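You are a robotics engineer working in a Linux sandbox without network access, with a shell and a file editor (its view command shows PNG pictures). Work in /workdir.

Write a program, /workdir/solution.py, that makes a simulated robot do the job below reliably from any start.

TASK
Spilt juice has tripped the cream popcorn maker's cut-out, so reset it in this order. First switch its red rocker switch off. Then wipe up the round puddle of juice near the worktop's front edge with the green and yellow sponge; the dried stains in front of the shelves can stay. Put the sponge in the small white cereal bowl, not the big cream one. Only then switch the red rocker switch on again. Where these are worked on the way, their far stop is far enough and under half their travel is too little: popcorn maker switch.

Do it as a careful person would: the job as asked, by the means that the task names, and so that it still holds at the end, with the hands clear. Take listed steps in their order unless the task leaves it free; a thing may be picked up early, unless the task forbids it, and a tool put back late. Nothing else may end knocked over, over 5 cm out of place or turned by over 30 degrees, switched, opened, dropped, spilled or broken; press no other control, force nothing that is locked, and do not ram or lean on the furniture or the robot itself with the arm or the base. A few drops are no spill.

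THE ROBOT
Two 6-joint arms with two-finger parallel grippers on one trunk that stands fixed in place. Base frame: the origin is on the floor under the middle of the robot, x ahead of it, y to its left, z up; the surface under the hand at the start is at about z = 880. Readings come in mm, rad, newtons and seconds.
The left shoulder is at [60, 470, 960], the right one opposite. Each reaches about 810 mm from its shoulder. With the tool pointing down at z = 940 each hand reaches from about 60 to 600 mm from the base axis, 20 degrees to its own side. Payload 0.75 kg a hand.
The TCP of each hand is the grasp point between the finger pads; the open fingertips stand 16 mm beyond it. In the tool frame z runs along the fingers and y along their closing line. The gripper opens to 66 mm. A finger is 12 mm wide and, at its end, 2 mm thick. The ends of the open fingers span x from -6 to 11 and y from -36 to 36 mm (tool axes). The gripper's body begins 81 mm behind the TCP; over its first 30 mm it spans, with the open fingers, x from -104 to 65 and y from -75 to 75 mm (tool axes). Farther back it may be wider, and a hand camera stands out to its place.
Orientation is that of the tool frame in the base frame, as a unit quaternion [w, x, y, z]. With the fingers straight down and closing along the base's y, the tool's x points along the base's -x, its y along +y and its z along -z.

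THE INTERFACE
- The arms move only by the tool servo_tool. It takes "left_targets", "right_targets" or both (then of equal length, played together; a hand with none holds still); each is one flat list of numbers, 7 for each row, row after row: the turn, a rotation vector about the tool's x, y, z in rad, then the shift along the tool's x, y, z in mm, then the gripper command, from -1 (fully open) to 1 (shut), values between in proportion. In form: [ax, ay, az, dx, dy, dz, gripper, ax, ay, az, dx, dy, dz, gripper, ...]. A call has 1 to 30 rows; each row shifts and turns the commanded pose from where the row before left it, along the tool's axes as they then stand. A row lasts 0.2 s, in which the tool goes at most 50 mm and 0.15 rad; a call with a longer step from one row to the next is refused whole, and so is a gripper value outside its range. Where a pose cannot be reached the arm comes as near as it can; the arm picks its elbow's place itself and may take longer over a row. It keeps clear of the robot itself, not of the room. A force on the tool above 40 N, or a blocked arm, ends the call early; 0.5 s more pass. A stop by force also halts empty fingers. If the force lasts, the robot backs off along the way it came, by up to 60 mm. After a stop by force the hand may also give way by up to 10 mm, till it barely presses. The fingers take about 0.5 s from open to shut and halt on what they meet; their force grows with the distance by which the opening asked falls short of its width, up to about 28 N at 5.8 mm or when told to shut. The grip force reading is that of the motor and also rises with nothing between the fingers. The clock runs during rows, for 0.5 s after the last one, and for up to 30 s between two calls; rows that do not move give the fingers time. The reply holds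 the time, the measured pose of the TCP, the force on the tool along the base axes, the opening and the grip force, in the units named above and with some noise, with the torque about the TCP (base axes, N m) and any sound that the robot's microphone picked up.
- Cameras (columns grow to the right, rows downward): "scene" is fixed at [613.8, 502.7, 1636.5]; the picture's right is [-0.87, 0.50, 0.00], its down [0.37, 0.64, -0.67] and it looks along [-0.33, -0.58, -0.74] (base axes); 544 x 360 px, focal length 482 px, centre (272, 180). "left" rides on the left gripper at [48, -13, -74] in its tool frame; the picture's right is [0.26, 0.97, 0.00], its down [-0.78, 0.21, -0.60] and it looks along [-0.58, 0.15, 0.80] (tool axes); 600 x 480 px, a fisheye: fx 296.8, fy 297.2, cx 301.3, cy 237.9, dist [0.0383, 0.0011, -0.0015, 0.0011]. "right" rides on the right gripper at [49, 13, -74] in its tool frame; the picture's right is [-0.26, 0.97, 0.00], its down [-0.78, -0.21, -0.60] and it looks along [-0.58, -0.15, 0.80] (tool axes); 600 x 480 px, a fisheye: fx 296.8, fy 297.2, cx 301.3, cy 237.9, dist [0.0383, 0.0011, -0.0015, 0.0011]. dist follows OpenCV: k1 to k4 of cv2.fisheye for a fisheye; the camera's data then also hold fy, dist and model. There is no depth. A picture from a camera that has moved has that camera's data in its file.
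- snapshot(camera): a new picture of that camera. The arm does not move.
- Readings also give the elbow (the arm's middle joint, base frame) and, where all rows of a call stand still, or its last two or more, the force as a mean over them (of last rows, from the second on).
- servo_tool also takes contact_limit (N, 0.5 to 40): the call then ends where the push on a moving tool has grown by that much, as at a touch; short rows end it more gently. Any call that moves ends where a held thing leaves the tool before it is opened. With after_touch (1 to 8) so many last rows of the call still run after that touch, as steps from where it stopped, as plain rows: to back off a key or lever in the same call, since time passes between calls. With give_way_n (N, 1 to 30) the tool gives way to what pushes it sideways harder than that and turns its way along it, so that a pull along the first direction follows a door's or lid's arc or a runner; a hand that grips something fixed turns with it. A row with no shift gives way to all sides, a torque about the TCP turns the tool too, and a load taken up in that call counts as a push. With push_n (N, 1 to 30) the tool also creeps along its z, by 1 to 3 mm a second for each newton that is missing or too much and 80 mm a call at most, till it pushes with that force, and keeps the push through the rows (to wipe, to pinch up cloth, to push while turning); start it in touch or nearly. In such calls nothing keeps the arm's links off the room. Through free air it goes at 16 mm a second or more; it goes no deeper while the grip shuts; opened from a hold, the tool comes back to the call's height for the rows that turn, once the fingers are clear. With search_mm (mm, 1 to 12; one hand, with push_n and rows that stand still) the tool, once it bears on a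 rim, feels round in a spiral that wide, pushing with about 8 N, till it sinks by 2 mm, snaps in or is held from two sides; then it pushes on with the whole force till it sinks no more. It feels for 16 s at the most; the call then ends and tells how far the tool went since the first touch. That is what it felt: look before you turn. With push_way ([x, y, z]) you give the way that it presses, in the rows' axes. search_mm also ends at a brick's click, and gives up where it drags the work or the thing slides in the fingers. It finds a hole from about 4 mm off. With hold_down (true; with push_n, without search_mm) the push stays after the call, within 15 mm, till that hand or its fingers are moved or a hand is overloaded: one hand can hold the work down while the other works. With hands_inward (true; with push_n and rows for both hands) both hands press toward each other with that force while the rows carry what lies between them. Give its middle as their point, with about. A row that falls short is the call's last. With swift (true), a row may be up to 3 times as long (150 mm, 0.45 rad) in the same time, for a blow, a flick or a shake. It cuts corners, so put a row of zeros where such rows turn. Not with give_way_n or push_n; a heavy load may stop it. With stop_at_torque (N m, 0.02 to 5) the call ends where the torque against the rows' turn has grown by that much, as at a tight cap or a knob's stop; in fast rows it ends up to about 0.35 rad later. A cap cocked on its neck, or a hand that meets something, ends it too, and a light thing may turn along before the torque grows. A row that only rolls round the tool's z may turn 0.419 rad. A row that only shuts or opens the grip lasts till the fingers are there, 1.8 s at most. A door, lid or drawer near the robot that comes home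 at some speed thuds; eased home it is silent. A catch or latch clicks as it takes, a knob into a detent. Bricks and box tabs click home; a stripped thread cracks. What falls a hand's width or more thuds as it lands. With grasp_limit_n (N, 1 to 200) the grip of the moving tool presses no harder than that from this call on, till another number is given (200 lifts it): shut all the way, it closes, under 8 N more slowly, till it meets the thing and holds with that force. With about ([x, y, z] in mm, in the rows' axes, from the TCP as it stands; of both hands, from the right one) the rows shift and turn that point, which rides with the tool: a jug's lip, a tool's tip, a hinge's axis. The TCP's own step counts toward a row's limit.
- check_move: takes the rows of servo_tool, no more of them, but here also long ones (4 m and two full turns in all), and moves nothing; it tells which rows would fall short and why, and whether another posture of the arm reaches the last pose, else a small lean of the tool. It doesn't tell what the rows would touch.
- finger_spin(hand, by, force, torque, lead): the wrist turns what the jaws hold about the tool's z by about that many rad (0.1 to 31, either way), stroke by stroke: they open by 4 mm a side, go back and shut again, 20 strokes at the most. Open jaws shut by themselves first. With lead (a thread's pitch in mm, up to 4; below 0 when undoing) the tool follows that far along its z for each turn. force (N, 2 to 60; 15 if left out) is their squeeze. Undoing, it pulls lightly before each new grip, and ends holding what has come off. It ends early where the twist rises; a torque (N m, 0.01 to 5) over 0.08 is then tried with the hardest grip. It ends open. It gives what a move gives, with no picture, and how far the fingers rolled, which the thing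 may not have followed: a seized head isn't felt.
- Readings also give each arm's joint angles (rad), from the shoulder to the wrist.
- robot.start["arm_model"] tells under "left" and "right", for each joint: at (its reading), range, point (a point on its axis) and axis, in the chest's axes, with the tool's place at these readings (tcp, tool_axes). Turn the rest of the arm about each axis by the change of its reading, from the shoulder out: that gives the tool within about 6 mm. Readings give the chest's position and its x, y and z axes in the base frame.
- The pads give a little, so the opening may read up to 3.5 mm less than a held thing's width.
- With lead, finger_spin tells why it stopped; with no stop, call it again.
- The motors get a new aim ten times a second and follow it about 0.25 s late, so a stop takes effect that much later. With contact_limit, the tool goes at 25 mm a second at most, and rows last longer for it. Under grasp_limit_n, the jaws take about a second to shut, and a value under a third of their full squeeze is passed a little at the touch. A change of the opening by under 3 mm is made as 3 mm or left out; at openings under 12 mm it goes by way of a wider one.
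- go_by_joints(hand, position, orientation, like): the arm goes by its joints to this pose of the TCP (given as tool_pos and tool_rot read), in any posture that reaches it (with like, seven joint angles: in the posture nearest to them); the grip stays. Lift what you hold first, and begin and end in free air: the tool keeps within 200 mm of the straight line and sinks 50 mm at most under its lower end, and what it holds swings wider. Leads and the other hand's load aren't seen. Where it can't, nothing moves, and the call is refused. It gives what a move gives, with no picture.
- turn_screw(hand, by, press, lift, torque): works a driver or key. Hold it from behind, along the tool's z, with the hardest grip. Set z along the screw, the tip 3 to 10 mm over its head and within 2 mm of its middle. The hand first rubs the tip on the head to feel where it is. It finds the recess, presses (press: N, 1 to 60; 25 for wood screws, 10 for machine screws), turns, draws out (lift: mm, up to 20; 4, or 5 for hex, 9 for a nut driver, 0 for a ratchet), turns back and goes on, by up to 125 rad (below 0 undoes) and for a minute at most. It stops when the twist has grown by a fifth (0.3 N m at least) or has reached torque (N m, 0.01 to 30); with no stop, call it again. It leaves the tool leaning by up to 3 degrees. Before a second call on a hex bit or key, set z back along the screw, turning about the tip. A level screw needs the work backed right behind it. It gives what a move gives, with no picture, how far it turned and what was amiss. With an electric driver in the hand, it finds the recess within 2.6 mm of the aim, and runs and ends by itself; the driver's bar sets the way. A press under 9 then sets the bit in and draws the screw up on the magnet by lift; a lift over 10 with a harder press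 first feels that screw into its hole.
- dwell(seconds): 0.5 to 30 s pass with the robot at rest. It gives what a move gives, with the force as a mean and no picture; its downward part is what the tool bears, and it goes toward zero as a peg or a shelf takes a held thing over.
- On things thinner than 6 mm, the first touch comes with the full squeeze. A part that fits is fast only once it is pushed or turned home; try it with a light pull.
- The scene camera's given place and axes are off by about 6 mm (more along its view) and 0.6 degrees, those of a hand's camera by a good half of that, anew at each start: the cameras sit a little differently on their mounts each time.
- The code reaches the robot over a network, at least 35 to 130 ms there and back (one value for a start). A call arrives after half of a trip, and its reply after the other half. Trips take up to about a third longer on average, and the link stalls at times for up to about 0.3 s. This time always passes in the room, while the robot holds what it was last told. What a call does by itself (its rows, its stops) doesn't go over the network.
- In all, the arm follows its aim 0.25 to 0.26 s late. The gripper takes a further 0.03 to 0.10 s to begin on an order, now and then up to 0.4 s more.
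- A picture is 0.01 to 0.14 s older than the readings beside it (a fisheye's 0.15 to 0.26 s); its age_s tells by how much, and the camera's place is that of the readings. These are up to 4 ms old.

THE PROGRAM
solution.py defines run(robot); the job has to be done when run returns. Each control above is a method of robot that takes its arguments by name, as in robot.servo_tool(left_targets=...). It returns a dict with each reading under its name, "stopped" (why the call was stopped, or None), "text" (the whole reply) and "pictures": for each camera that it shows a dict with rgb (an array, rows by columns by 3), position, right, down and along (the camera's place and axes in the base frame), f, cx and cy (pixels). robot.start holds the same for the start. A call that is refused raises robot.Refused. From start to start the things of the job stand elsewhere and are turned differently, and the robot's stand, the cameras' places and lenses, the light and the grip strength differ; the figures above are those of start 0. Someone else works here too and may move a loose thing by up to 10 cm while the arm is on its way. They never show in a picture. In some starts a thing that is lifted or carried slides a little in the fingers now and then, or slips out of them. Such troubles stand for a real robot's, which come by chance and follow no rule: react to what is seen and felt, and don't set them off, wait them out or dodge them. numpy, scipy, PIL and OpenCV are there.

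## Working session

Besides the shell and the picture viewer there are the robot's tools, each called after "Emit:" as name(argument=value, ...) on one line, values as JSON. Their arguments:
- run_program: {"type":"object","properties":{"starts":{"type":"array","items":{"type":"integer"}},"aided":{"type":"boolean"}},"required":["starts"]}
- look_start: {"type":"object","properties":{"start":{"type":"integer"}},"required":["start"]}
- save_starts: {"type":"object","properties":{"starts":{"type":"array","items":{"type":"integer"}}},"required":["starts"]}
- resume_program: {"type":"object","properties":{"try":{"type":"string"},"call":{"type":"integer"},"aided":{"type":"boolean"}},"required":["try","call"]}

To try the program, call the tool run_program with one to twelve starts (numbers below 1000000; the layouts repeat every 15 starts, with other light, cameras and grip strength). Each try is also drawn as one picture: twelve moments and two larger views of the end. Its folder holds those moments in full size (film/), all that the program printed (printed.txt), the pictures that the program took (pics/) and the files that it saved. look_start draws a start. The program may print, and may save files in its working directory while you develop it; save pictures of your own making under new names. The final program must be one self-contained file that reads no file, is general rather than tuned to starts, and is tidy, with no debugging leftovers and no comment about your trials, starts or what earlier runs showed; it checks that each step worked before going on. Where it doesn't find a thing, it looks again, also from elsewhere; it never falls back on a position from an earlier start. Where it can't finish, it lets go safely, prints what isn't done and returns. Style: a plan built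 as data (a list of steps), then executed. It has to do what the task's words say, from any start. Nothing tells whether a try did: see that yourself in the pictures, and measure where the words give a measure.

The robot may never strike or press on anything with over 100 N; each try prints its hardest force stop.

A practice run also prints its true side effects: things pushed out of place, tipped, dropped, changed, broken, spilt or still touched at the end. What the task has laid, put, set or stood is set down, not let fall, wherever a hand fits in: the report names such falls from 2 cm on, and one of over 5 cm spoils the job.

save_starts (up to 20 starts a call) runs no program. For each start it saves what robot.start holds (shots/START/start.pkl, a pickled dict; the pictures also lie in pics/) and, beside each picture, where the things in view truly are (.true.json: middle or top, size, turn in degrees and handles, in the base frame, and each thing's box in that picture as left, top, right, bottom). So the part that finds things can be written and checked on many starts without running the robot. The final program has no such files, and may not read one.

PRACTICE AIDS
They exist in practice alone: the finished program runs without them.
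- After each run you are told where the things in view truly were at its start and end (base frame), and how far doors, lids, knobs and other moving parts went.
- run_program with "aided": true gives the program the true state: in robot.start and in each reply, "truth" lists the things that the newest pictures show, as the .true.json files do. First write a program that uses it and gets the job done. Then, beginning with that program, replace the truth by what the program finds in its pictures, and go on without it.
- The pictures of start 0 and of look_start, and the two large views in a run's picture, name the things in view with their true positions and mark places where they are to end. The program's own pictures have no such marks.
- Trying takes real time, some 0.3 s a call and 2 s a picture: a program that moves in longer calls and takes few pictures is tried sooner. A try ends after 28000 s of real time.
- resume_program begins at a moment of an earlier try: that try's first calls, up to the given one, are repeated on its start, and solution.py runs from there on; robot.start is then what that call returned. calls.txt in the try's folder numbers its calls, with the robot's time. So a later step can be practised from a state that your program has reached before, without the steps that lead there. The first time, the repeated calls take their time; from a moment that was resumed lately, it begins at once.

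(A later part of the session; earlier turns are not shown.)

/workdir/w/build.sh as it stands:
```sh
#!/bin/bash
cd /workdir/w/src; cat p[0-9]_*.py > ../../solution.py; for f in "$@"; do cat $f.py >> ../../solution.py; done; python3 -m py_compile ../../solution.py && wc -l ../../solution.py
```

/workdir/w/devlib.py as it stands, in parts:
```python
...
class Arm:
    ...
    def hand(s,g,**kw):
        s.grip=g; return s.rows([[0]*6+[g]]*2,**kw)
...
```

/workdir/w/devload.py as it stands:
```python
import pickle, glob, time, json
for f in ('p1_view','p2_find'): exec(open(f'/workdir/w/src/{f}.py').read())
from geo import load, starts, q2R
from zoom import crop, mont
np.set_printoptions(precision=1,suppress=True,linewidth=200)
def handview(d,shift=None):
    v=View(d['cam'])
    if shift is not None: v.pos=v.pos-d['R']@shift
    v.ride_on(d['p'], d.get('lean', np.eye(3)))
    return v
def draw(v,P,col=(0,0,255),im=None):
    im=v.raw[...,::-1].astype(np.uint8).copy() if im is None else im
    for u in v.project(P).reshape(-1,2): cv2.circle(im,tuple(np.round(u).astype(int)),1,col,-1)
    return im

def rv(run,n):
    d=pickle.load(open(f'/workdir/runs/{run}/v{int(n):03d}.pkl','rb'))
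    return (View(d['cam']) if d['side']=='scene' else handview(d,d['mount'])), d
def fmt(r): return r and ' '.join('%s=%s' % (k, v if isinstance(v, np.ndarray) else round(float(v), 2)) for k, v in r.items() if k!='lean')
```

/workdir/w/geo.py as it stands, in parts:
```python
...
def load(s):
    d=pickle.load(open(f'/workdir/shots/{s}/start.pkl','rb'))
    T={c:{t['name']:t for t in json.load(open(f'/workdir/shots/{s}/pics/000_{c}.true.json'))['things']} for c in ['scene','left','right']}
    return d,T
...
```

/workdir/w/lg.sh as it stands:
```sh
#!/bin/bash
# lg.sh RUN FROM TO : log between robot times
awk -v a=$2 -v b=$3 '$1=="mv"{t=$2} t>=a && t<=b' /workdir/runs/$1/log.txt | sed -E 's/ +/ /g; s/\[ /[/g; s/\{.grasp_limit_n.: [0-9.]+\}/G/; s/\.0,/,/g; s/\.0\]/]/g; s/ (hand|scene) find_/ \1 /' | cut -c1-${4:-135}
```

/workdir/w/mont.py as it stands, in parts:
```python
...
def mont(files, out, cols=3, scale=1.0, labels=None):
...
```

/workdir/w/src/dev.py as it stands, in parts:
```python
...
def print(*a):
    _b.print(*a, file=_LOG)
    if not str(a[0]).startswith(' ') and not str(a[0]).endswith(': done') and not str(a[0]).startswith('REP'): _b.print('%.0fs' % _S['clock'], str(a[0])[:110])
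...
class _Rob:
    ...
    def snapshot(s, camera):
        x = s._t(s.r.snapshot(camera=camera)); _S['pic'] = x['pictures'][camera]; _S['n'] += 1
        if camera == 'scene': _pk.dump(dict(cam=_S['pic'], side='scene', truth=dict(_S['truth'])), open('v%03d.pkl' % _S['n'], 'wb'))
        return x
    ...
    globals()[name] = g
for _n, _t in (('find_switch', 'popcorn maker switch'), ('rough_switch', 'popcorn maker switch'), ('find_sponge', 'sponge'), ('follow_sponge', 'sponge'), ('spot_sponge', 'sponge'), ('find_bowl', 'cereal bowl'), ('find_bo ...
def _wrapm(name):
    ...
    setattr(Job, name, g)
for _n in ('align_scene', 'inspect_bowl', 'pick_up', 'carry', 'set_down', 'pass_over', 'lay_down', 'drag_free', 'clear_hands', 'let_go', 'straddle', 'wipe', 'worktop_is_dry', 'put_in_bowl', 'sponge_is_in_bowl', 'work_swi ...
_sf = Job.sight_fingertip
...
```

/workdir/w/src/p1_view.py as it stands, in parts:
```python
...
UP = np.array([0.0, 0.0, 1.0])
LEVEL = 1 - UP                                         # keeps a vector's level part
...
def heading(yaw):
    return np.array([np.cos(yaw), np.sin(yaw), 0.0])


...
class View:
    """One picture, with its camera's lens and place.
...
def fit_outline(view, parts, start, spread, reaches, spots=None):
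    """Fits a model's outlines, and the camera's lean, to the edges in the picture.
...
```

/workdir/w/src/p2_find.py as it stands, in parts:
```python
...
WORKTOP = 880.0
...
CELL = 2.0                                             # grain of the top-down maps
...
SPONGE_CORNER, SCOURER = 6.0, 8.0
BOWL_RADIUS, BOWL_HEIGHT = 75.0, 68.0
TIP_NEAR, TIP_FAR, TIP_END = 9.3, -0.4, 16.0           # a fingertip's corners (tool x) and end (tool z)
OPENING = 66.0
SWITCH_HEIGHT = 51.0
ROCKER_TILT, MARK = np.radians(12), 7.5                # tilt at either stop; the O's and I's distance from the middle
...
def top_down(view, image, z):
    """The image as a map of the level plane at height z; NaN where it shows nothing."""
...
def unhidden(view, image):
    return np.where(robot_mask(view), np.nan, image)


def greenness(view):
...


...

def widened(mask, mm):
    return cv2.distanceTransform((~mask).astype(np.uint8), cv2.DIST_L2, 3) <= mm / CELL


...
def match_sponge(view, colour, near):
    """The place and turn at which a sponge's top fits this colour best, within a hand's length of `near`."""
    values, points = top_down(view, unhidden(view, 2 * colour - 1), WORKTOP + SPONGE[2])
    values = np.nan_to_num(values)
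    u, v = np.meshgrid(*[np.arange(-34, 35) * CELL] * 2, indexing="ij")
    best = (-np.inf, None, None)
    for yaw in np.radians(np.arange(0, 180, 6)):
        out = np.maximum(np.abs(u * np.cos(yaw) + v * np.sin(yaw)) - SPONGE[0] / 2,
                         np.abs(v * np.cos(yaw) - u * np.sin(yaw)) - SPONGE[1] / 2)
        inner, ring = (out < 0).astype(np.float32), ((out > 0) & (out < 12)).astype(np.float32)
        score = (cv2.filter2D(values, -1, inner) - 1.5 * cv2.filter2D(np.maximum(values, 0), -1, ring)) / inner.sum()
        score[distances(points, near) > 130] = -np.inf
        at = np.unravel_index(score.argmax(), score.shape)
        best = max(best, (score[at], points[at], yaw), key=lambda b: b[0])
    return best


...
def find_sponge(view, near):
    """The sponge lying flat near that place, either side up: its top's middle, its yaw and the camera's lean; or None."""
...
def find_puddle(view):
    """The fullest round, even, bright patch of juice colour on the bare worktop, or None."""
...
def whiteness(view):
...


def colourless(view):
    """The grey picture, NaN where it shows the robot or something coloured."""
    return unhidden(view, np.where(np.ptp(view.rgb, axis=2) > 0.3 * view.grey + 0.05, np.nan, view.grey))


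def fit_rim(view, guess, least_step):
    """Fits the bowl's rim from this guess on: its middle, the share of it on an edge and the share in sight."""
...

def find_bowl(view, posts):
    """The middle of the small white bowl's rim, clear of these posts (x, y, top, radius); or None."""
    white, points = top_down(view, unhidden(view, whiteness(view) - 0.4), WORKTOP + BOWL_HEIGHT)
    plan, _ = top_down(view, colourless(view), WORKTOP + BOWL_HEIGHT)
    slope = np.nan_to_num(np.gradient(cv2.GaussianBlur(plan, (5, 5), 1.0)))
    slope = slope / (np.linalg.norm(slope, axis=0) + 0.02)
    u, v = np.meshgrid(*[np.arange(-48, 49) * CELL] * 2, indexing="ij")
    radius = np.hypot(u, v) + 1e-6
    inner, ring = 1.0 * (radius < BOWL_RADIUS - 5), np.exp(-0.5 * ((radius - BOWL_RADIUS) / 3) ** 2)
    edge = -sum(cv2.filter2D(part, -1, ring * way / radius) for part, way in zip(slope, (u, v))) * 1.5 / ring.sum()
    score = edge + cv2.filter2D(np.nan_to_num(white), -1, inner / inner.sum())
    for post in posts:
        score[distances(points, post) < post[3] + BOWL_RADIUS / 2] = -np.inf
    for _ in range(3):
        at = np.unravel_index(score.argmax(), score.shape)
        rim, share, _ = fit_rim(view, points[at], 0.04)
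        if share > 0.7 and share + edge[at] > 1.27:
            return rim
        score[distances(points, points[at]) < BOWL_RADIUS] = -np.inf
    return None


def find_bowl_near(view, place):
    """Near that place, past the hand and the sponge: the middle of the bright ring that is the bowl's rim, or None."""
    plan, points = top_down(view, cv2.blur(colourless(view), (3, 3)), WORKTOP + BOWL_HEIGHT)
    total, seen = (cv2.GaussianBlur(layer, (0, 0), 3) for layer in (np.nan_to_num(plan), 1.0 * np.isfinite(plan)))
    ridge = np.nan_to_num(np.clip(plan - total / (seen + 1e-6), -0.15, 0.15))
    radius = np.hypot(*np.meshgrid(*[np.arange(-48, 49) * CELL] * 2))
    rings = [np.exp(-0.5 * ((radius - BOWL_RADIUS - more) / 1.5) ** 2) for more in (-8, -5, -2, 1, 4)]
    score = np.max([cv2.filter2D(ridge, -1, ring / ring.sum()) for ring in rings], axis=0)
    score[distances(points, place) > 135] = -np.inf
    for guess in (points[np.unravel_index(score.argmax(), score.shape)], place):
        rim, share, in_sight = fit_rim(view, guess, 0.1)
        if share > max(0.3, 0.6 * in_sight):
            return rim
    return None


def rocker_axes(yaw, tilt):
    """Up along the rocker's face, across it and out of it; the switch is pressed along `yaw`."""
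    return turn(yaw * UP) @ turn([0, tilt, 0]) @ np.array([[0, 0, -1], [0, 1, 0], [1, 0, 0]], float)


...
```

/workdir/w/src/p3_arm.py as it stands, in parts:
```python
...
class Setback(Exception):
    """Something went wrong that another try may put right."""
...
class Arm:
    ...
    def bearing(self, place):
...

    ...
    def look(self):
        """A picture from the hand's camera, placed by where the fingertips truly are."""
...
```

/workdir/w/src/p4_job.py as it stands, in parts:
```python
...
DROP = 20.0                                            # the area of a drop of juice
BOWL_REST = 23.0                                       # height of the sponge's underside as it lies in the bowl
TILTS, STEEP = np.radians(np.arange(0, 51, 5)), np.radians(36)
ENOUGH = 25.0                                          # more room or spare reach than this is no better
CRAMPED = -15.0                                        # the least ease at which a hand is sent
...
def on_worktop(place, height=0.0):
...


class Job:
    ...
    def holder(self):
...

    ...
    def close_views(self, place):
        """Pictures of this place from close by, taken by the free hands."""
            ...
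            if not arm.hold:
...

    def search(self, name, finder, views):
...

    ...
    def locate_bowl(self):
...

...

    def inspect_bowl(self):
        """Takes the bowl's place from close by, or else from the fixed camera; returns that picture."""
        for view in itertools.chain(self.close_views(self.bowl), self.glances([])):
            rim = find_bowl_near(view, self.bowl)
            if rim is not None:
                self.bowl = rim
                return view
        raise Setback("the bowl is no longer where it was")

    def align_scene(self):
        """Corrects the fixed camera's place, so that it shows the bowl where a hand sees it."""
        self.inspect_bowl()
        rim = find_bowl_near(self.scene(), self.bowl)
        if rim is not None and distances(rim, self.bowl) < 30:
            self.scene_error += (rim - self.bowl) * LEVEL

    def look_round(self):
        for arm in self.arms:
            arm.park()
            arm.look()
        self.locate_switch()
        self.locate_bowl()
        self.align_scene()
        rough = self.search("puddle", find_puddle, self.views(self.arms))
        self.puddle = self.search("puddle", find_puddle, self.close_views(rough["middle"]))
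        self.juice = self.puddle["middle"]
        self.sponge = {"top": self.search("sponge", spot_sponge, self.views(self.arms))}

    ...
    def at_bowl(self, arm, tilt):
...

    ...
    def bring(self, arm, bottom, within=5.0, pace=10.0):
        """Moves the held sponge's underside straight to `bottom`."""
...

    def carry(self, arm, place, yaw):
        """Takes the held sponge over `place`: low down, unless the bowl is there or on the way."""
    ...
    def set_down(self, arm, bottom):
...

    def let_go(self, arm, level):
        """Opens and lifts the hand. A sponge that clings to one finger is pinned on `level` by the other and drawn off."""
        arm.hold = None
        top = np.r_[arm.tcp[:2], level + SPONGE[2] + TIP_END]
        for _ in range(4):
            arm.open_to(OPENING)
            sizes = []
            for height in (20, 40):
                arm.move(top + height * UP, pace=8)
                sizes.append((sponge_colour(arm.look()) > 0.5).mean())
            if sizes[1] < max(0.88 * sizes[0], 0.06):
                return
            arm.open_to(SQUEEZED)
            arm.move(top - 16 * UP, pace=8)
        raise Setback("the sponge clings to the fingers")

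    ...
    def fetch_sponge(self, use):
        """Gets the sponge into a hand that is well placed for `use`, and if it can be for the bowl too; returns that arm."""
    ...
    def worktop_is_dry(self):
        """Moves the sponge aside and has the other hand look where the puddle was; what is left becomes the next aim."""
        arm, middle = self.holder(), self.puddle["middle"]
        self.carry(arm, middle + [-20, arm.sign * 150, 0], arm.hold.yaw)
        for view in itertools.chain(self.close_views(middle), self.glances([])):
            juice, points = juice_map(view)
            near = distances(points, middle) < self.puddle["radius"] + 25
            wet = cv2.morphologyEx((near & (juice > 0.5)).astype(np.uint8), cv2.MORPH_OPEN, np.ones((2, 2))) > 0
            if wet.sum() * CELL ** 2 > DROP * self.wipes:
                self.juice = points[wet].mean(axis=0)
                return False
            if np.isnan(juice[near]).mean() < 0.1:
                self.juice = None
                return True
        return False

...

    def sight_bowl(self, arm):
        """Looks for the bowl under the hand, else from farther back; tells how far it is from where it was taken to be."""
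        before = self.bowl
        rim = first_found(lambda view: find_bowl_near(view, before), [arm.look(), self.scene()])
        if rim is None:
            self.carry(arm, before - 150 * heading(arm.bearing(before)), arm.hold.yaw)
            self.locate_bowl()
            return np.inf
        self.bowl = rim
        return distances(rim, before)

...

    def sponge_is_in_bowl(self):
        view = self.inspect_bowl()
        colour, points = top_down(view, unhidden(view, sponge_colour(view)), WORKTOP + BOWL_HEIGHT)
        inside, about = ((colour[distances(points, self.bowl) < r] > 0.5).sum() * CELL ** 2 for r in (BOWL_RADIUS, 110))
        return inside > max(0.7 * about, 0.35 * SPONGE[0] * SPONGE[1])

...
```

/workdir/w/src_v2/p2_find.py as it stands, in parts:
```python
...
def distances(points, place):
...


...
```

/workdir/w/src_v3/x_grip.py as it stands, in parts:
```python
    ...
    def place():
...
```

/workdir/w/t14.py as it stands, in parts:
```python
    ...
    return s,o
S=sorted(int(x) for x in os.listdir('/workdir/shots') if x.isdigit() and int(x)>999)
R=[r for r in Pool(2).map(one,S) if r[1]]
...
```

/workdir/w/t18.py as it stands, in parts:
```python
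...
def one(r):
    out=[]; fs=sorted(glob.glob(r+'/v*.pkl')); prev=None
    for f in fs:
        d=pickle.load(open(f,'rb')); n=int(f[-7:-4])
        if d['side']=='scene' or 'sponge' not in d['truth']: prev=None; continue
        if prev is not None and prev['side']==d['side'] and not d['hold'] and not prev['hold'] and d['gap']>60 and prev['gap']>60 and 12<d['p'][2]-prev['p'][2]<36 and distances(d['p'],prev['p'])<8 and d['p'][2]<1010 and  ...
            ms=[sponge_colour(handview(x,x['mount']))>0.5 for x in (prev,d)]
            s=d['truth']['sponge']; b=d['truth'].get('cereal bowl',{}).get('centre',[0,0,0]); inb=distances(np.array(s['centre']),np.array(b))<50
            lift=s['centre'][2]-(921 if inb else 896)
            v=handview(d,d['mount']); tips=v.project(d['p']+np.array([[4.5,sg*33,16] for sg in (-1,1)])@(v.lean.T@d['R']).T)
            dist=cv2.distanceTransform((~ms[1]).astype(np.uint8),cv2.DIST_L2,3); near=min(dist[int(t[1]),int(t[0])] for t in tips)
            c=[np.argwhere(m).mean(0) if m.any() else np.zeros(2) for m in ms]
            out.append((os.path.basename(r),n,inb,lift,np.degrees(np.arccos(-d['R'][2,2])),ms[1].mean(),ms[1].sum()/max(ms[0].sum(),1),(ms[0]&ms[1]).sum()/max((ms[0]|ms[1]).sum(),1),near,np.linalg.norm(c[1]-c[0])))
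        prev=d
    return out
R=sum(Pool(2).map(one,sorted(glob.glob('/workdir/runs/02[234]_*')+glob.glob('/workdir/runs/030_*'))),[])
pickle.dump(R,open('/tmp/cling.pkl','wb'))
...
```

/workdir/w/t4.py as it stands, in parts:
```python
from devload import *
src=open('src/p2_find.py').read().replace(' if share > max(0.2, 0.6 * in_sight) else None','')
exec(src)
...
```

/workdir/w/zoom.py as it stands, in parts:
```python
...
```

```bash
cd /workdir/w; sed -i 's/max(0.88 \* sizes\[0\], 0.06)/max(0.94 * sizes[0], 0.06)/' src/p4_job.py; grep -E "find_switch" ../runs/030_start66/log.txt | sed -E 's/ +/ /g' | cut -c1-120 | head -7; ./lg.sh 030_start66 262 274 150 | grep mv; for r in ../runs/0{25,30}_start*; do echo -n "$(basename $r | cut -c10-): "; grep -E "HEARD click|STOP.*force" $r/log.txt | sed -E 's/.*F \[ *([^]]*)\].*/(\1)/; s/ +/ /g' | tr '\n' ' '; echo; done; ./lg.sh 030_start67 100 150 140 | grep -E "carry|push_n|wipe|dry" | sed -E 's/, .grasp.*//'
```

```text
 v011 hand find_switch pivot=[ 620.8 -142.7 936.2] yaw=9.0 lean=[-1.4 -2.5] on=1.0 | true [626.0, -160.0, 931.0] 12.0
 v012 hand find_switch pivot=[ 611.8 -139.6 932.7] yaw=1.6 lean=[ 0.7 -4.4] on=1.0 | true [626.0, -160.0, 931.0] 12.0
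 v013 hand find_switch pivot=[ 617.8 -137.6 932.7] yaw=8.7 lean=[-0.3 -3.2] on=1.0 | true [626.0, -160.0, 931.0] 12.0
 v014 hand find_switch pivot=[ 617.8 -139.3 933.9] yaw=9.1 lean=[-0.1 -2.5] on=1.0 | true [626.0, -160.0, 931.0] 12.0
 v015 hand find_switch pivot=[ 618.1 -140.7 935. ] yaw=8.8 lean=[ 0.3 -2.2] on=1.0 | true [626.0, -160.0, 931.0] 12.0
 v016 hand find_switch pivot=[ 618.5 -141.2 934.9] yaw=9.0 lean=[ 0. -2.6] on=1.0 | true [626.0, -160.0, 931.0] 12.0
 v017 hand find_switch pivot=[ 617.7 -141.1 934.7] yaw=8.8 lean=[ 0. -2.3] on=1.0 | true [626.0, -160.0, 931.0] 12.0
 mv 265 r 11 [574.1 -141.3 944.1] F [-8.3 -6.1 4. ] gap 65.9 0.1 
 mv 271 r 3 [574.4 -141.7 942. ] F [-6.7 -5.7 2.4] gap 0.0 0.1 G 
 mv 272 r 7 [591.6 -137.6 943.8] F [7.9 6.9 -0.6] gap 0.0 0.2 STOP in row 3 (right hand): the force on the tool passed its limit at 40 N (the readings
 mv 274 r 3 [590.4 -137.3 942.4] F [4.5 3. -1.6] gap 65.9 0.1 G 
63: (12.2 14.6 -4.1) (9.6 13. -6.7) 
64: (17.6 17.1 -1.6) (14. 14. -7.6) 
65: (13.5 11.9 -5.4) (10.6 10.5 -8.4) 
66: (15.4 13.1 -4.9) (12.1 12.2 -8.4) 
67: (17.4 19.6 -3.7) 
68: (16.6 17.4 -5. ) (13.1 15.2 -7. ) 
69: (15.4 14.7 -4.5) 
70: (12.8 12.7 -3.5) (10.7 11.4 -7.5) 
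71: (14.4 18. -4. ) (12.2 14.9 -6.4) 
72: (13.2 13.4 -3.4) (11.4 13.1 -6.6) 
1012: (16.4 19.4 -3.2) (14. 14.8 -3.8) 
1015: (12.5 13. -4.3) (9.9 11.9 -6.5) 
1022: (14.3 22. -4.8) (12.9 19.6 -4.4) 
1032: (14. 12.8 -3.4) (10.9 13.2 -7.2) 
1083: (11.9 13.1 -3.8) (9.6 13.4 -6.2) 
66: (15.2 13.1 -5.4) (7.9 6.9 -0.6) 
67: (16.9 20.1 -4.1) (14.6 15.4 -4.9) 
69: (16.6 15.1 -3.9) (13.4 12.7 -6. ) 
 > carry 100s right [428.6 4.4 880. ] 52
 mv 112 r 30 [447.9 17.9 905.7] F [-13.6 -23.1 1.4] gap 45.9 4.8 {'push_n': 1} 
 mv 114 r 10 [433.2 -1.8 904.8] F [-13.2 -21. 0.9] gap 45.9 5.2 {'push_n': 1} 
 > carry 117s right [408.6 -145.6 880. ] 52
wipe up the puddle: not done yet
 > carry 128s right [400.3 27. 880. ] 56
 mv 142 r 30 [420.1 40.1 899.4] F [-10.5 -24.6 5. ] gap 46.2 5.3 {'push_n': 2} 
 mv 144 r 10 [401.9 22.4 899. ] F [-11.8 -21.1 3. ] gap 45.9 5.1 {'push_n': 2} 
 > carry 147s right [408.6 -145.6 880. ] 56
```

```bash
cd /workdir/w; cat > t19.py <<'E'
from devload import *
import os,re
def vec(s): return np.array(s.replace(',',' ').split(),float)
offs=[]
for s in sorted(int(x) for x in os.listdir('/workdir/shots') if x.isdigit() and 1004<int(x)<1045):
    d,T=load(s); A={**T['left'],**T['right'],**T['scene']}; v=View(d['pictures']['scene']); c=np.array(A['sponge']['centre']); b=np.array(A['cereal bowl']['centre'])
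    p=find_puddle(v); f=find_sponge(v,c); r=find_bowl_near(v,b+34*UP)
    if p and f and r is not None and 'popcorn maker switch' in A: offs.append(np.r_[s%15,(p['middle']-(f['top']-c+r-b)/2-A['popcorn maker switch']['pivot'])[:2],(f['top']-c-r+b)[:2]])
offs=np.array(offs); print('puddle-switch',np.median(offs[:,1:3],0),offs[:,1:3].std(0),'scene err sponge-bowl',np.percentile(np.linalg.norm(offs[:,3:],axis=1),[50,90,100]))
po=np.median(offs[:,1:3],0)
for r in sorted(glob.glob('/workdir/runs/030_*')+glob.glob('/workdir/runs/023_*')):
    L=open(r+'/log.txt').read(); o=os.path.basename(r)[9:]
    sw=vec(re.search(r'find_switch .*true \[([^]]*)\]',L).group(1))
    m=re.search(r'hand find_puddle middle=\[([^]]*)\]',L); 
    if m: o+=' puddle close %s'%(vec(m.group(1))[:2]-sw[:2]-po).round()
    for seg in L.split('> pick_up')[1:]:
        m=re.findall(r'hand (?:follow|find)_sponge top=\[([^]]*)\].*true \[([^]]*)\]',seg.split('> carry')[0])
        if len(m)>2: o+=' | %s sp %s'%(seg.split()[1][0],(vec(m[2][0])-vec(m[2][1]))[:2].round())
    m=re.findall(r'set_down \d+s \w+ \[([^]]*)\]\n(?:.*\n)*?.*RELEASE level 903.*sag \S+ \[([^]]*)\]',L.split('> put_in_bowl')[-1].split('> pick_up')[-1])
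    if m: o+=' bowl aim-true %s'%(vec(m[0][0])-vec(m[0][1]))[:2].round()
    print(o)
E
python3 t19.py
```

```text
puddle-switch [-205.3   81.2] [1.4 3. ] scene err sponge-bowl [ 3.9  8.7 16.5]
14 puddle close [8. 3.] | r sp [0. 1.] | l sp [3. 6.] bowl aim-true [ 4. -1.]
16 puddle close [16.  4.] | r sp [-2.  3.] | l sp [-0.  4.] bowl aim-true [-1.  1.]
17 puddle close [14.  2.] | l sp [-0.  6.] bowl aim-true [-2.  1.]
18 puddle close [-4.  5.] | r sp [-2.  0.] | l sp [-5. -1.] bowl aim-true [ 1. -5.]
19 puddle close [-22. -14.] | r sp [-1. -7.] | l sp [-3. -3.] bowl aim-true [ 0. -4.]
20 puddle close [ 6. -4.] | r sp [-3. -3.] | l sp [-4.  3.] bowl aim-true [-3.  1.]
21 puddle close [19. 19.] | r sp [-5.  7.] | r sp [-5.  7.] | r sp [-4.  7.] | r sp [-5.  8.] | r sp [-5.  7.] | r sp [-5.  7.] | r sp [-5.  7.] | r sp [-4.  6.]
22 puddle close [ -3. -34.] | r sp [ 0. -1.] | l sp [-8. -8.] bowl aim-true [-5. -8.]
23 puddle close [ -9. -17.] | r sp [-1. -2.] | l sp [-3.  3.] bowl aim-true [-4.  1.]
24 puddle close [-12. -29.] | r sp [ 1. -5.] | l sp [-3.  4.] bowl aim-true [-1.  4.]
1012 puddle close [  6. -15.] | r sp [-0. -1.] | l sp [-6. -4.] bowl aim-true [-6. -6.]
1015 puddle close [-5. -3.] | r sp [-1. -3.] | l sp [-3. -0.] bowl aim-true [ 1. -3.]
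1022 puddle close [-7.  6.] | l sp [-1.  6.] bowl aim-true [-2.  1.]
1032 puddle close [ -9. -13.] | l sp [-0.  6.] bowl aim-true [-2.  3.]
1083 puddle close [3. 8.] | r sp [-2. -0.] | l sp [-5. -0.] bowl aim-true [ 0. -4.]
66 puddle close [ 8. 15.] | r sp [-9. 16.] bowl aim-true [-7.  8.]
67 puddle close [  8. -17.] | r sp [ 1. -2.] | l sp [-8. -4.] bowl aim-true [-5. -8.]
69 puddle close [ -4. -17.] | r sp [-0. -6.] | l sp [-2.  2.] bowl aim-true [1. 0.]
```

```bash
cd /workdir/w; python3 - <<'E'
p='src/p2_find.py'; s=open(p).read()
s=s.replace("if share > max(0.3, 0.6 * in_sight):","if share > max(0.2, 0.6 * in_sight):")
open(p,'w').write(s)
E
cat > t20.py <<'E'
from devload import *
import os,re
from multiprocessing import Pool
jobs=[]
for r in sorted(glob.glob('/workdir/runs/023_*')+glob.glob('/workdir/runs/030_*')):
    for f in sorted(glob.glob(r+'/v*.pkl')):
        d=pickle.load(open(f,'rb'))
        if d['side']!='scene' and d['hold'] and 'cereal bowl' in d['truth'] and distances(d['p'],np.array(d['truth']['cereal bowl']['centre']))<60: jobs.append((os.path.basename(r),int(f[-7:-4])))
def one(a):
    v,d=rv(*a); b=np.array(d['truth']['cereal bowl']['centre'])+34*UP; rng=np.random.default_rng(a[1]); s=np.array(d['truth']['sponge']['centre'])
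    f=find_bowl_near(v,s*LEVEL+948*UP); g=find_bowl_near(v,b+70*heading(rng.uniform(0,6.3)))
    q=fit_rim(v,b if f is None else f,0.1)
    return '%s:%d z%.0f t%.0f %s %s s%.2f/%.2f'%(a[0][9:],a[1],d['p'][2],np.degrees(d['hold'][1]),None if f is None else (f-b).round(),None if g is None else int(distances(g,b)),q[1],q[2])
R=Pool(2).map(one,jobs); print('\n'.join(x for x in R if ' z9' in x or 'None' in x or 's0.2' in x))
E
python3 t20.py
```

```text
14:39 z950 t5 [ 2.  3. -1.] 3 s0.47/0.56
16:43 z953 t5 [ 1.  2. -1.] 1 s0.43/0.56
17:35 z944 t15 [-0.  3. -1.] 3 s0.52/0.57
18:39 z951 t0 [-1. -1.  1.] 1 s0.51/0.53
19:42 z950 t15 [-0. -2.  0.] 2 s0.50/0.58
20:42 z953 t10 [-1.  2.  1.] 1 s0.41/0.50
22:42 z954 t30 [-3. -7.  5.] None s0.50/0.60
23:41 z953 t35 [-1. -0.  1.] 0 s0.56/0.63
24:41 z952 t35 None 71 s0.51/0.64
1012:45 z1018 t35 None None s0.34/0.66
1012:47 z952 t35 None None s0.04/0.23
1015:52 z951 t5 [-1. -0. -0.] 0 s0.53/0.54
1022:39 z946 t15 [-1.  4. -1.] 3 s0.53/0.53
1032:36 z944 t35 [-2.  5. -3.] None s0.59/0.61
1083:53 z949 t0 [-1. -1.  0.] 1 s0.51/0.53
66:35 z1010 t40 None None s0.22/0.58
66:37 z951 t40 None None s0.20/0.69
67:53 z955 t35 None None s0.33/0.70
69:48 z1022 t35 None None s0.02/0.43
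69:50 z953 t35 None None s0.04/0.52
```

```bash
cd /workdir/w; cat > t21.py <<'E'
from devload import *
ims=[]
for r,n in [('030_start1012',45),('030_start66',35),('030_start66',37),('030_start67',53),('023_start24',41),('025_start66',36)]:
    v,d=rv(r,n); b=np.array(d['truth'].get('cereal bowl',{'centre':[382,69,914]})['centre'])+34*UP
    grey,circle=colourless(v),np.array([heading(a) for a in np.linspace(0,2*np.pi,90,endpoint=False)])
    def outline(p,eye=None): return p[:3]+p[3]*circle,p[:3]+(p[3]+.5)*circle
    p,lean,(sh,)=fit_outline(v,[(grey,0.1,outline)],[*b,75],[30,30,3,1],(16,8,2,2))
    P=v.hinge+(outline(p)[0]-v.hinge)@(v.lean.T@lean).T
    im=v.raw[...,::-1].astype(np.uint8).copy(); im[np.isnan(grey)]//=2
    im=draw(v,outline(np.r_[b,75])[0],(255,0,0),im); im=draw(v,P,(0,0,255),im); ims.append(im[:330]); print(r,n,p-np.r_[b,75],sh,np.degrees(Rotation.from_matrix(v.lean.T@lean).as_rotvec()))
mont(ims,'/tmp/a.png',3,1.0)
E
python3 t21.py
```

```text
030_start1012 45 [-3.1 -6.4  4.1  0.6] 0.34444444444444444 [ 0.8  1.4 -0. ]
030_start66 35 [-3.7  2.   2.5  0.3] 0.2222222222222222 [2.6 0.3 0. ]
030_start66 37 [3.4 0.8 1.3 0.1] 0.2 [ 3.7 -1.6 -0. ]
030_start67 53 [-0.4 -5.1  4.   0.2] 0.3333333333333333 [-0.1  0.6  0. ]
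023_start24 41 [0.2 3.5 5.1 0.2] 0.5111111111111111 [-2.4 -2.5 -0. ]
025_start66 36 [-4.6  3.6  4.2  0.6] 0.2222222222222222 [ 1.5 -0.6  0. ]
```

View /tmp/a.png

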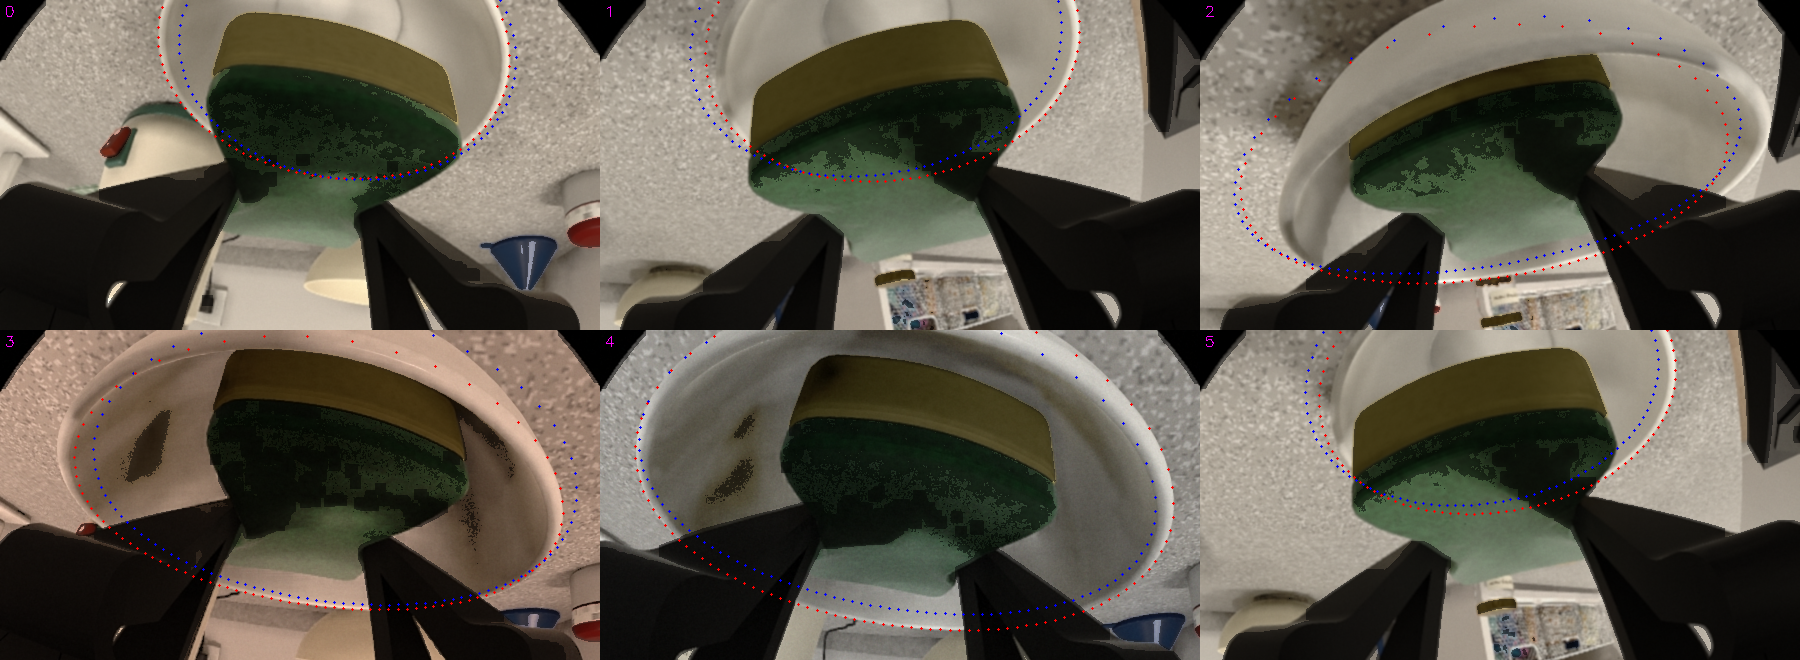

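```bash
cd /workdir/w; python3 - <<'E'
p='src/p2_find.py'; s=open(p).read()
s=s.replace('''    return unhidden(view, np.where(np.ptp(view.rgb, axis=2) > 0.3 * view.grey + 0.05, np.nan, view.grey))''',
'''    coloured = (np.ptp(view.rgb, axis=2) > 0.3 * view.grey + 0.05) | (greenness(view) > 0.3)
    return unhidden(view, np.where(coloured, np.nan, view.grey))''')
open(p,'w').write(s)

p='src/p4_job.py'; s=open(p).read()
old=s[s.index("    def inspect_bowl(self):"):s.index("    def look_round(self):")]
new='''    def see_bowl(self, view):
        """Takes the bowl's place from a hand's picture, or else from the fixed camera; returns the picture that shows it.

        Where both show it, the fixed camera's place is corrected so that it agrees with the hand.
        """
        scene = self.scene()
        by_hand, by_scene = find_bowl_near(view, self.bowl), find_bowl_near(scene, self.bowl)
        if by_scene is not None and (by_hand is None or distances(by_scene, by_hand) > 30):
            self.bowl = by_scene
            return scene
        if by_hand is None:
            return None
        if by_scene is not None:
            self.scene_error += (by_scene - by_hand) * LEVEL
        self.bowl = by_hand
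        return view

    def inspect_bowl(self):
        return self.search("cereal bowl", self.see_bowl, self.close_views(self.bowl))

'''
s=s.replace(old,new)
s=s.replace("        self.align_scene()\n","        self.inspect_bowl()\n")
s=s.replace('''        self.juice = self.puddle["middle"]
''','''        self.juice = self.puddle["middle"] = (rough["middle"] + self.puddle["middle"]) / 2
''')
old=s[s.index("    def sight_bowl(self, arm):"):s.index("    def sponge_is_in_bowl")]
new='''    def bowl_is_below(self, arm):
        """Looks for the bowl under the held sponge, else from farther back; tells whether it is where it was taken to be."""
        before, seen = self.bowl, self.see_bowl(arm.look())
        if not seen:
            self.carry(arm, before - 150 * heading(arm.bearing(before)), arm.hold.yaw)
            self.locate_bowl()
        if distances(self.bowl, before) > BOWL_PLAY:
            return False
        if not seen:
            self.carry(arm, self.bowl, arm.hold.yaw)
        return True

    def lower_into_bowl(self, arm):
        """Lowers the sponge past the rim, with an eye on the bowl; tells whether that stayed under it."""
        for height in (BOWL_HEIGHT + 12, BOWL_HEIGHT - 8):
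            if not self.bowl_is_below(arm):
                return False
            self.bring(arm, on_worktop(self.bowl, height), pace=6)
        return self.bowl_is_below(arm)

    def put_in_bowl(self):
        if not self.holder():
            self.locate_bowl()
            if self.sponge_is_in_bowl():
                return
        for _ in range(6):
            arm = self.fetch_sponge(self.at_bowl)
            self.carry(arm, self.bowl, self.at_bowl(arm, arm.hold.tilt)[1])
            if self.lower_into_bowl(arm):
                return self.set_down(arm, on_worktop(self.bowl, BOWL_REST))
        raise Setback("the hand won't line up with the bowl")

'''
s=s.replace(old,new)
s=s.replace('''BOWL_REST = 23.0                                       # height of the sponge's underside as it lies in the bowl
''','''BOWL_REST = 23.0                                       # height of the sponge's underside as it lies in the bowl
BOWL_PLAY = 15.0                                       # how far off the middle it still passes the rim
''')
s=s.replace('''            near = distances(points, middle) < self.puddle["radius"] + 25
            wet = cv2.morphologyEx((near & (juice > 0.5)).astype(np.uint8), cv2.MORPH_OPEN, np.ones((2, 2))) > 0
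''','''            beyond = distances(points, middle) - self.puddle["radius"]
            wet = cv2.morphologyEx(((beyond < 40) & (juice > 0.5)).astype(np.uint8), cv2.MORPH_OPEN, np.ones((2, 2))) > 0
''').replace("np.isnan(juice[near]).mean() < 0.1","np.isnan(juice[beyond < 25]).mean() < 0.1")
open(p,'w').write(s)
p='src/dev.py'; s=open(p).read()
s=s.replace("'align_scene', 'inspect_bowl', ","'inspect_bowl', 'lower_into_bowl', ")
open(p,'w').write(s)
E
python3 t20.py | grep -E "t3|t4"; cat > t22.py <<'E'
from devload import *
import os,re
from multiprocessing import Pool
jobs=[('031_start1012',n,(596,129),(549,149)) for n in (3,5,7,9)]+[('025_start66',31,None,(382,69)),('025_start69',44,None,(597,91)),('030_start1012',46,None,(596,129)),('030_start66',36,None,(382,69)),('030_start69',49,None,(597,91))]
def one(a):
    r,n,old,b=a; v,d=rv(r,n); b=np.array([*b,948.]); rng=np.random.default_rng(n)
    P=[b,np.array([*old,948.])] if old else [b]+[b+k*heading(rng.uniform(0,6.3)) for k in (25,50,75,100)]
    F=[find_bowl_near(v,p) for p in P]+[find_bowl(v,[])]
    return r[4:],n,d['side'],[None if f is None else int(distances(f,b)) for f in F]
for x in Pool(2).map(one,jobs): print(x)
E
python3 t22.py
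```

```text
22:42 z954 t30 [-3. -7.  5.] None s0.50/0.60
23:41 z953 t35 [-1. -0.  1.] 0 s0.56/0.63
24:41 z952 t35 None 67 s0.51/0.64
1012:47 z952 t35 None None s0.04/0.23
1032:36 z944 t35 [-2.  5. -3.] None s0.59/0.61
66:35 z1010 t40 [-8. 12.  2.] 14 s0.29/0.37
66:37 z951 t40 None None s0.20/0.69
67:53 z955 t35 None None s0.33/0.70
69:48 z1022 t35 None None s0.01/0.32
69:50 z953 t35 None None s0.04/0.52
('start1012', 3, 'scene', [8, None, None])
('start1012', 5, 'scene', [7, None, None])
('start1012', 7, 'scene', [5, None, None])
('start1012', 9, 'scene', [1, None, None])
('start66', 31, 'scene', [3, None, None, None, None, None])
('start69', 44, 'scene', [5, 5, 5, 5, 5, None])
('start1012', 46, 'scene', [None, None, None, None, None, None])
('start66', 36, 'scene', [3, None, None, None, None, None])
('start69', 49, 'scene', [5, 5, 5, 5, 5, None])
```

```bash
cd /workdir/w; python3 - <<'E'
p='src/p2_find.py'; s=open(p).read()
old=s[s.index("def find_bowl(view, posts):"):s.index("def rocker_axes")]
new='''def rim_maps(view):
    """Top-down maps at the rim's height: how well a ring of its size falls off outward, and stands out, round each place."""
    plan, points = top_down(view, cv2.blur(colourless(view), (3, 3)), WORKTOP + BOWL_HEIGHT)
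    slope = np.nan_to_num(np.gradient(cv2.GaussianBlur(plan, (5, 5), 1.0)))
    slope = slope / (np.linalg.norm(slope, axis=0) + 0.02)
    ring = np.exp(-0.5 * ((RING_RADII - BOWL_RADIUS) / 3) ** 2)
    edge = -1.5 * sum(cv2.filter2D(part, -1, ring * way / RING_RADII) for part, way in zip(slope, RING_GRID)) / ring.sum()
    total, seen = (cv2.GaussianBlur(layer, (0, 0), 3) for layer in (np.nan_to_num(plan), 1.0 * np.isfinite(plan)))
    brighter = np.nan_to_num(np.clip(plan - total / (seen + 1e-6), -0.15, 0.15))
    rings = [np.exp(-0.5 * ((RING_RADII - BOWL_RADIUS - more) / 1.5) ** 2) for more in (-8, -5, -2, 1, 4)]
    return edge, np.max([cv2.filter2D(brighter, -1, ring / ring.sum()) for ring in rings], axis=0), points


def peak(score):
    return np.unravel_index(score.argmax(), score.shape)


def find_bowl(view, posts):
    """The middle of the small white bowl's rim, clear of these posts (x, y, top, radius); or None."""
    edge, _, points = rim_maps(view)
    white, _ = top_down(view, unhidden(view, whiteness(view) - 0.4), WORKTOP + BOWL_HEIGHT)
    inner = 1.0 * (RING_RADII < BOWL_RADIUS - 5)
    score = edge + cv2.filter2D(np.nan_to_num(white), -1, inner / inner.sum())
    for post in posts:
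        score[distances(points, post) < post[3] + BOWL_RADIUS / 2] = -np.inf
    for _ in range(3):
        at = peak(score)
        rim, share, _ = fit_rim(view, points[at], 0.04)
        if share > 0.7 and share + edge[at] > 1.27:
            return rim
        score[distances(points, points[at]) < BOWL_RADIUS] = -np.inf
    return None


def find_bowl_near(view, place):
    """Near that place, past the hand and the sponge: the middle of the bowl's rim, or None."""
    *scores, points = rim_maps(view)
    guesses = [points[peak(np.where(distances(points, place) < 135, score, -np.inf))] for score in scores]
    rim, share, in_sight = max((fit_rim(view, guess, 0.1) for guess in guesses), key=lambda fit: fit[1])
    return rim if share > max(0.2, 0.6 * in_sight) else None


'''
s=s.replace(old,new)
s=s.replace("        at = np.unravel_index(score.argmax(), score.shape)\n        best = max","        at = peak(score)\n        best = max")
s=s.replace('''def peak(score):
    return np.unravel_index(score.argmax(), score.shape)


''','')
s=s.replace('''def widened(mask, mm):''','''def peak(score):
    return np.unravel_index(score.argmax(), score.shape)


def widened(mask, mm):''')
s=s.replace('''BOWL_RADIUS, BOWL_HEIGHT = 75.0, 68.0
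''','''BOWL_RADIUS, BOWL_HEIGHT = 75.0, 68.0
RING_GRID = CELL * np.mgrid[-48:49, -48:49]            # a patch of map that holds the bowl
RING_RADII = np.hypot(*RING_GRID) + 1e-6
''')
open(p,'w').write(s)
E
python3 t20.py | grep -E "t3|t4|None"; python3 t22.py; python3 t14.py | head -1; sed -i 's/^R=\[\]$/R=Pool(2).map(one,jobs)/' t13.py; sed -i '/^def two/,$d' t13.py; python3 t13.py
```

```text
22:42 z954 t30 None None s0.43/0.60
23:41 z953 t35 [-1. -0.  1.] 0 s0.56/0.63
24:41 z952 t35 None None s0.51/0.64
1012:47 z952 t35 None None s0.04/0.23
1032:36 z944 t35 None None s0.61/0.62
66:35 z1010 t40 [-8. 12.  2.] 14 s0.29/0.37
66:37 z951 t40 None None s0.20/0.69
67:53 z955 t35 None None s0.33/0.70
69:48 z1022 t35 None None s0.01/0.32
69:50 z953 t35 None 155 s0.04/0.52
('start1012', 3, 'scene', [None, None, None])
('start1012', 5, 'scene', [None, None, None])
('start1012', 7, 'scene', [None, None, None])
('start1012', 9, 'scene', [None, None, None])
('start66', 31, 'scene', [None, None, None, None, None, None])
('start69', 44, 'scene', [5, 5, 5, 5, 5, None])
('start1012', 46, 'scene', [None, None, None, None, None, None])
('start66', 36, 'scene', [None, None, None, None, None, None])
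('start69', 49, 'scene', [5, 5, 5, 5, 5, None])
bowl 13 / 74 [14.5 20.5 24.2] worst 1032 missed [1005, 1006, 1010, 1011, 1013, 1014, 1015, 1016, 1020, 1021, 1022, 1023, 1025, 1026, 1027, 1028, 1029, 1030, 1031, 1034, 1035, 1036, 1037, 1038, 1039, 1040, 1041, 1042, 1043, 1044, 1046, 1050, 1051, 1053, 1054, 1055, 1056, 1057, 1059, 1062, 1064, 1065, 1068, 1069, 1070, 1071, 1072, 1074, 1075, 1076, 1077, 1079, 1080, 1081, 1082, 1083, 1084, 1085, 1086, 1087, 1088]
44 [('start21', 27, [None, None, None, None]), ('start21', 42, [None, None, None, None]), ('start21', 57, [128, None, None, None]), ('start22', 45, [12, 12, 12, 12]), ('start66', 30, [14, 14, 14, 14]), ('start66', 36, [14, 14, 14, 14]), ('start68', 46, [1, 1, 1, None]), ('start69', 43, [None, None, None, None]), ('start69', 47, [None, None, None, None]), ('start69', 51, [None, None, None, None])]
```

```bash
cd /workdir/w; sed -i 's/cv2.blur(colourless(view), (3, 3))/cv2.GaussianBlur(colourless(view), (3, 3), 0.7)/' src/p2_find.py; grep -n "cv2.blur" src/p*.py; python3 t20.py | grep -E "t3|t4|None"; python3 t22.py; python3 t14.py | head -1; python3 t13.py
```

```text
src/p1_view.py:50:        pixels = cv2.blur(self.raw, (5, 5))[::4, ::4].reshape(-1, 3)
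22:42 z954 t30 [-3. -8.  5.] 8 s0.50/0.60
23:41 z953 t35 [-1. -0.  1.] 0 s0.56/0.63
24:41 z952 t35 [ 60. -35.   0.] None s0.23/0.29
1012:47 z952 t35 None None s0.04/0.23
1032:36 z944 t35 [-2.  5. -2.] 5 s0.59/0.61
66:35 z1010 t40 [-8. 12.  2.] 14 s0.29/0.37
66:37 z951 t40 None None s0.20/0.69
67:53 z955 t35 [ -2. -20.   3.] 20 s0.33/0.60
69:48 z1022 t35 None None s0.01/0.32
69:50 z953 t35 None 155 s0.04/0.52
('start1012', 3, 'scene', [20, 20, None])
('start1012', 5, 'scene', [20, 20, None])
('start1012', 7, 'scene', [15, None, None])
('start1012', 9, 'scene', [None, None, None])
('start66', 31, 'scene', [3, 3, 3, 3, 3, None])
('start69', 44, 'scene', [5, 5, 5, 5, 5, None])
('start1012', 46, 'scene', [17, 17, 17, 17, 17, None])
('start66', 36, 'scene', [3, 3, 3, 3, 3, None])
('start69', 49, 'scene', [5, 5, 5, 5, 5, None])
bowl 73 / 74 [ 9.8 18.  24.3] worst 1032 missed [1083]
44 [('start21', 27, [None, None, None, None]), ('start21', 42, [None, None, None, None]), ('start21', 57, [None, None, None, None]), ('start66', 30, [14, 14, 14, 14]), ('start66', 36, [14, 14, 14, 14]), ('start68', 46, [1, 1, 1, None]), ('start69', 43, [None, None, None, None]), ('start69', 47, [None, None, None, None]), ('start69', 51, [None, None, None, None])]
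```

```bash
cd /workdir/w; python3 - <<'E'
p='src/p2_find.py'; s=open(p).read()
s=s.replace('''    """Near that place, past the hand and the sponge: the middle of the bowl's rim, or None."""
''','''    """Near that place, from well above, past the hand and the sponge: the middle of the bowl's rim, or None."""
    if view.pos[2] < WORKTOP + BOWL_HEIGHT + 55:
        return None
''').replace("share > max(0.2, 0.6 * in_sight) else None","share > max(0.24, 0.6 * in_sight) else None")
open(p,'w').write(s)
E
./build.sh dev
```

```text
1358 ../../solution.py
```

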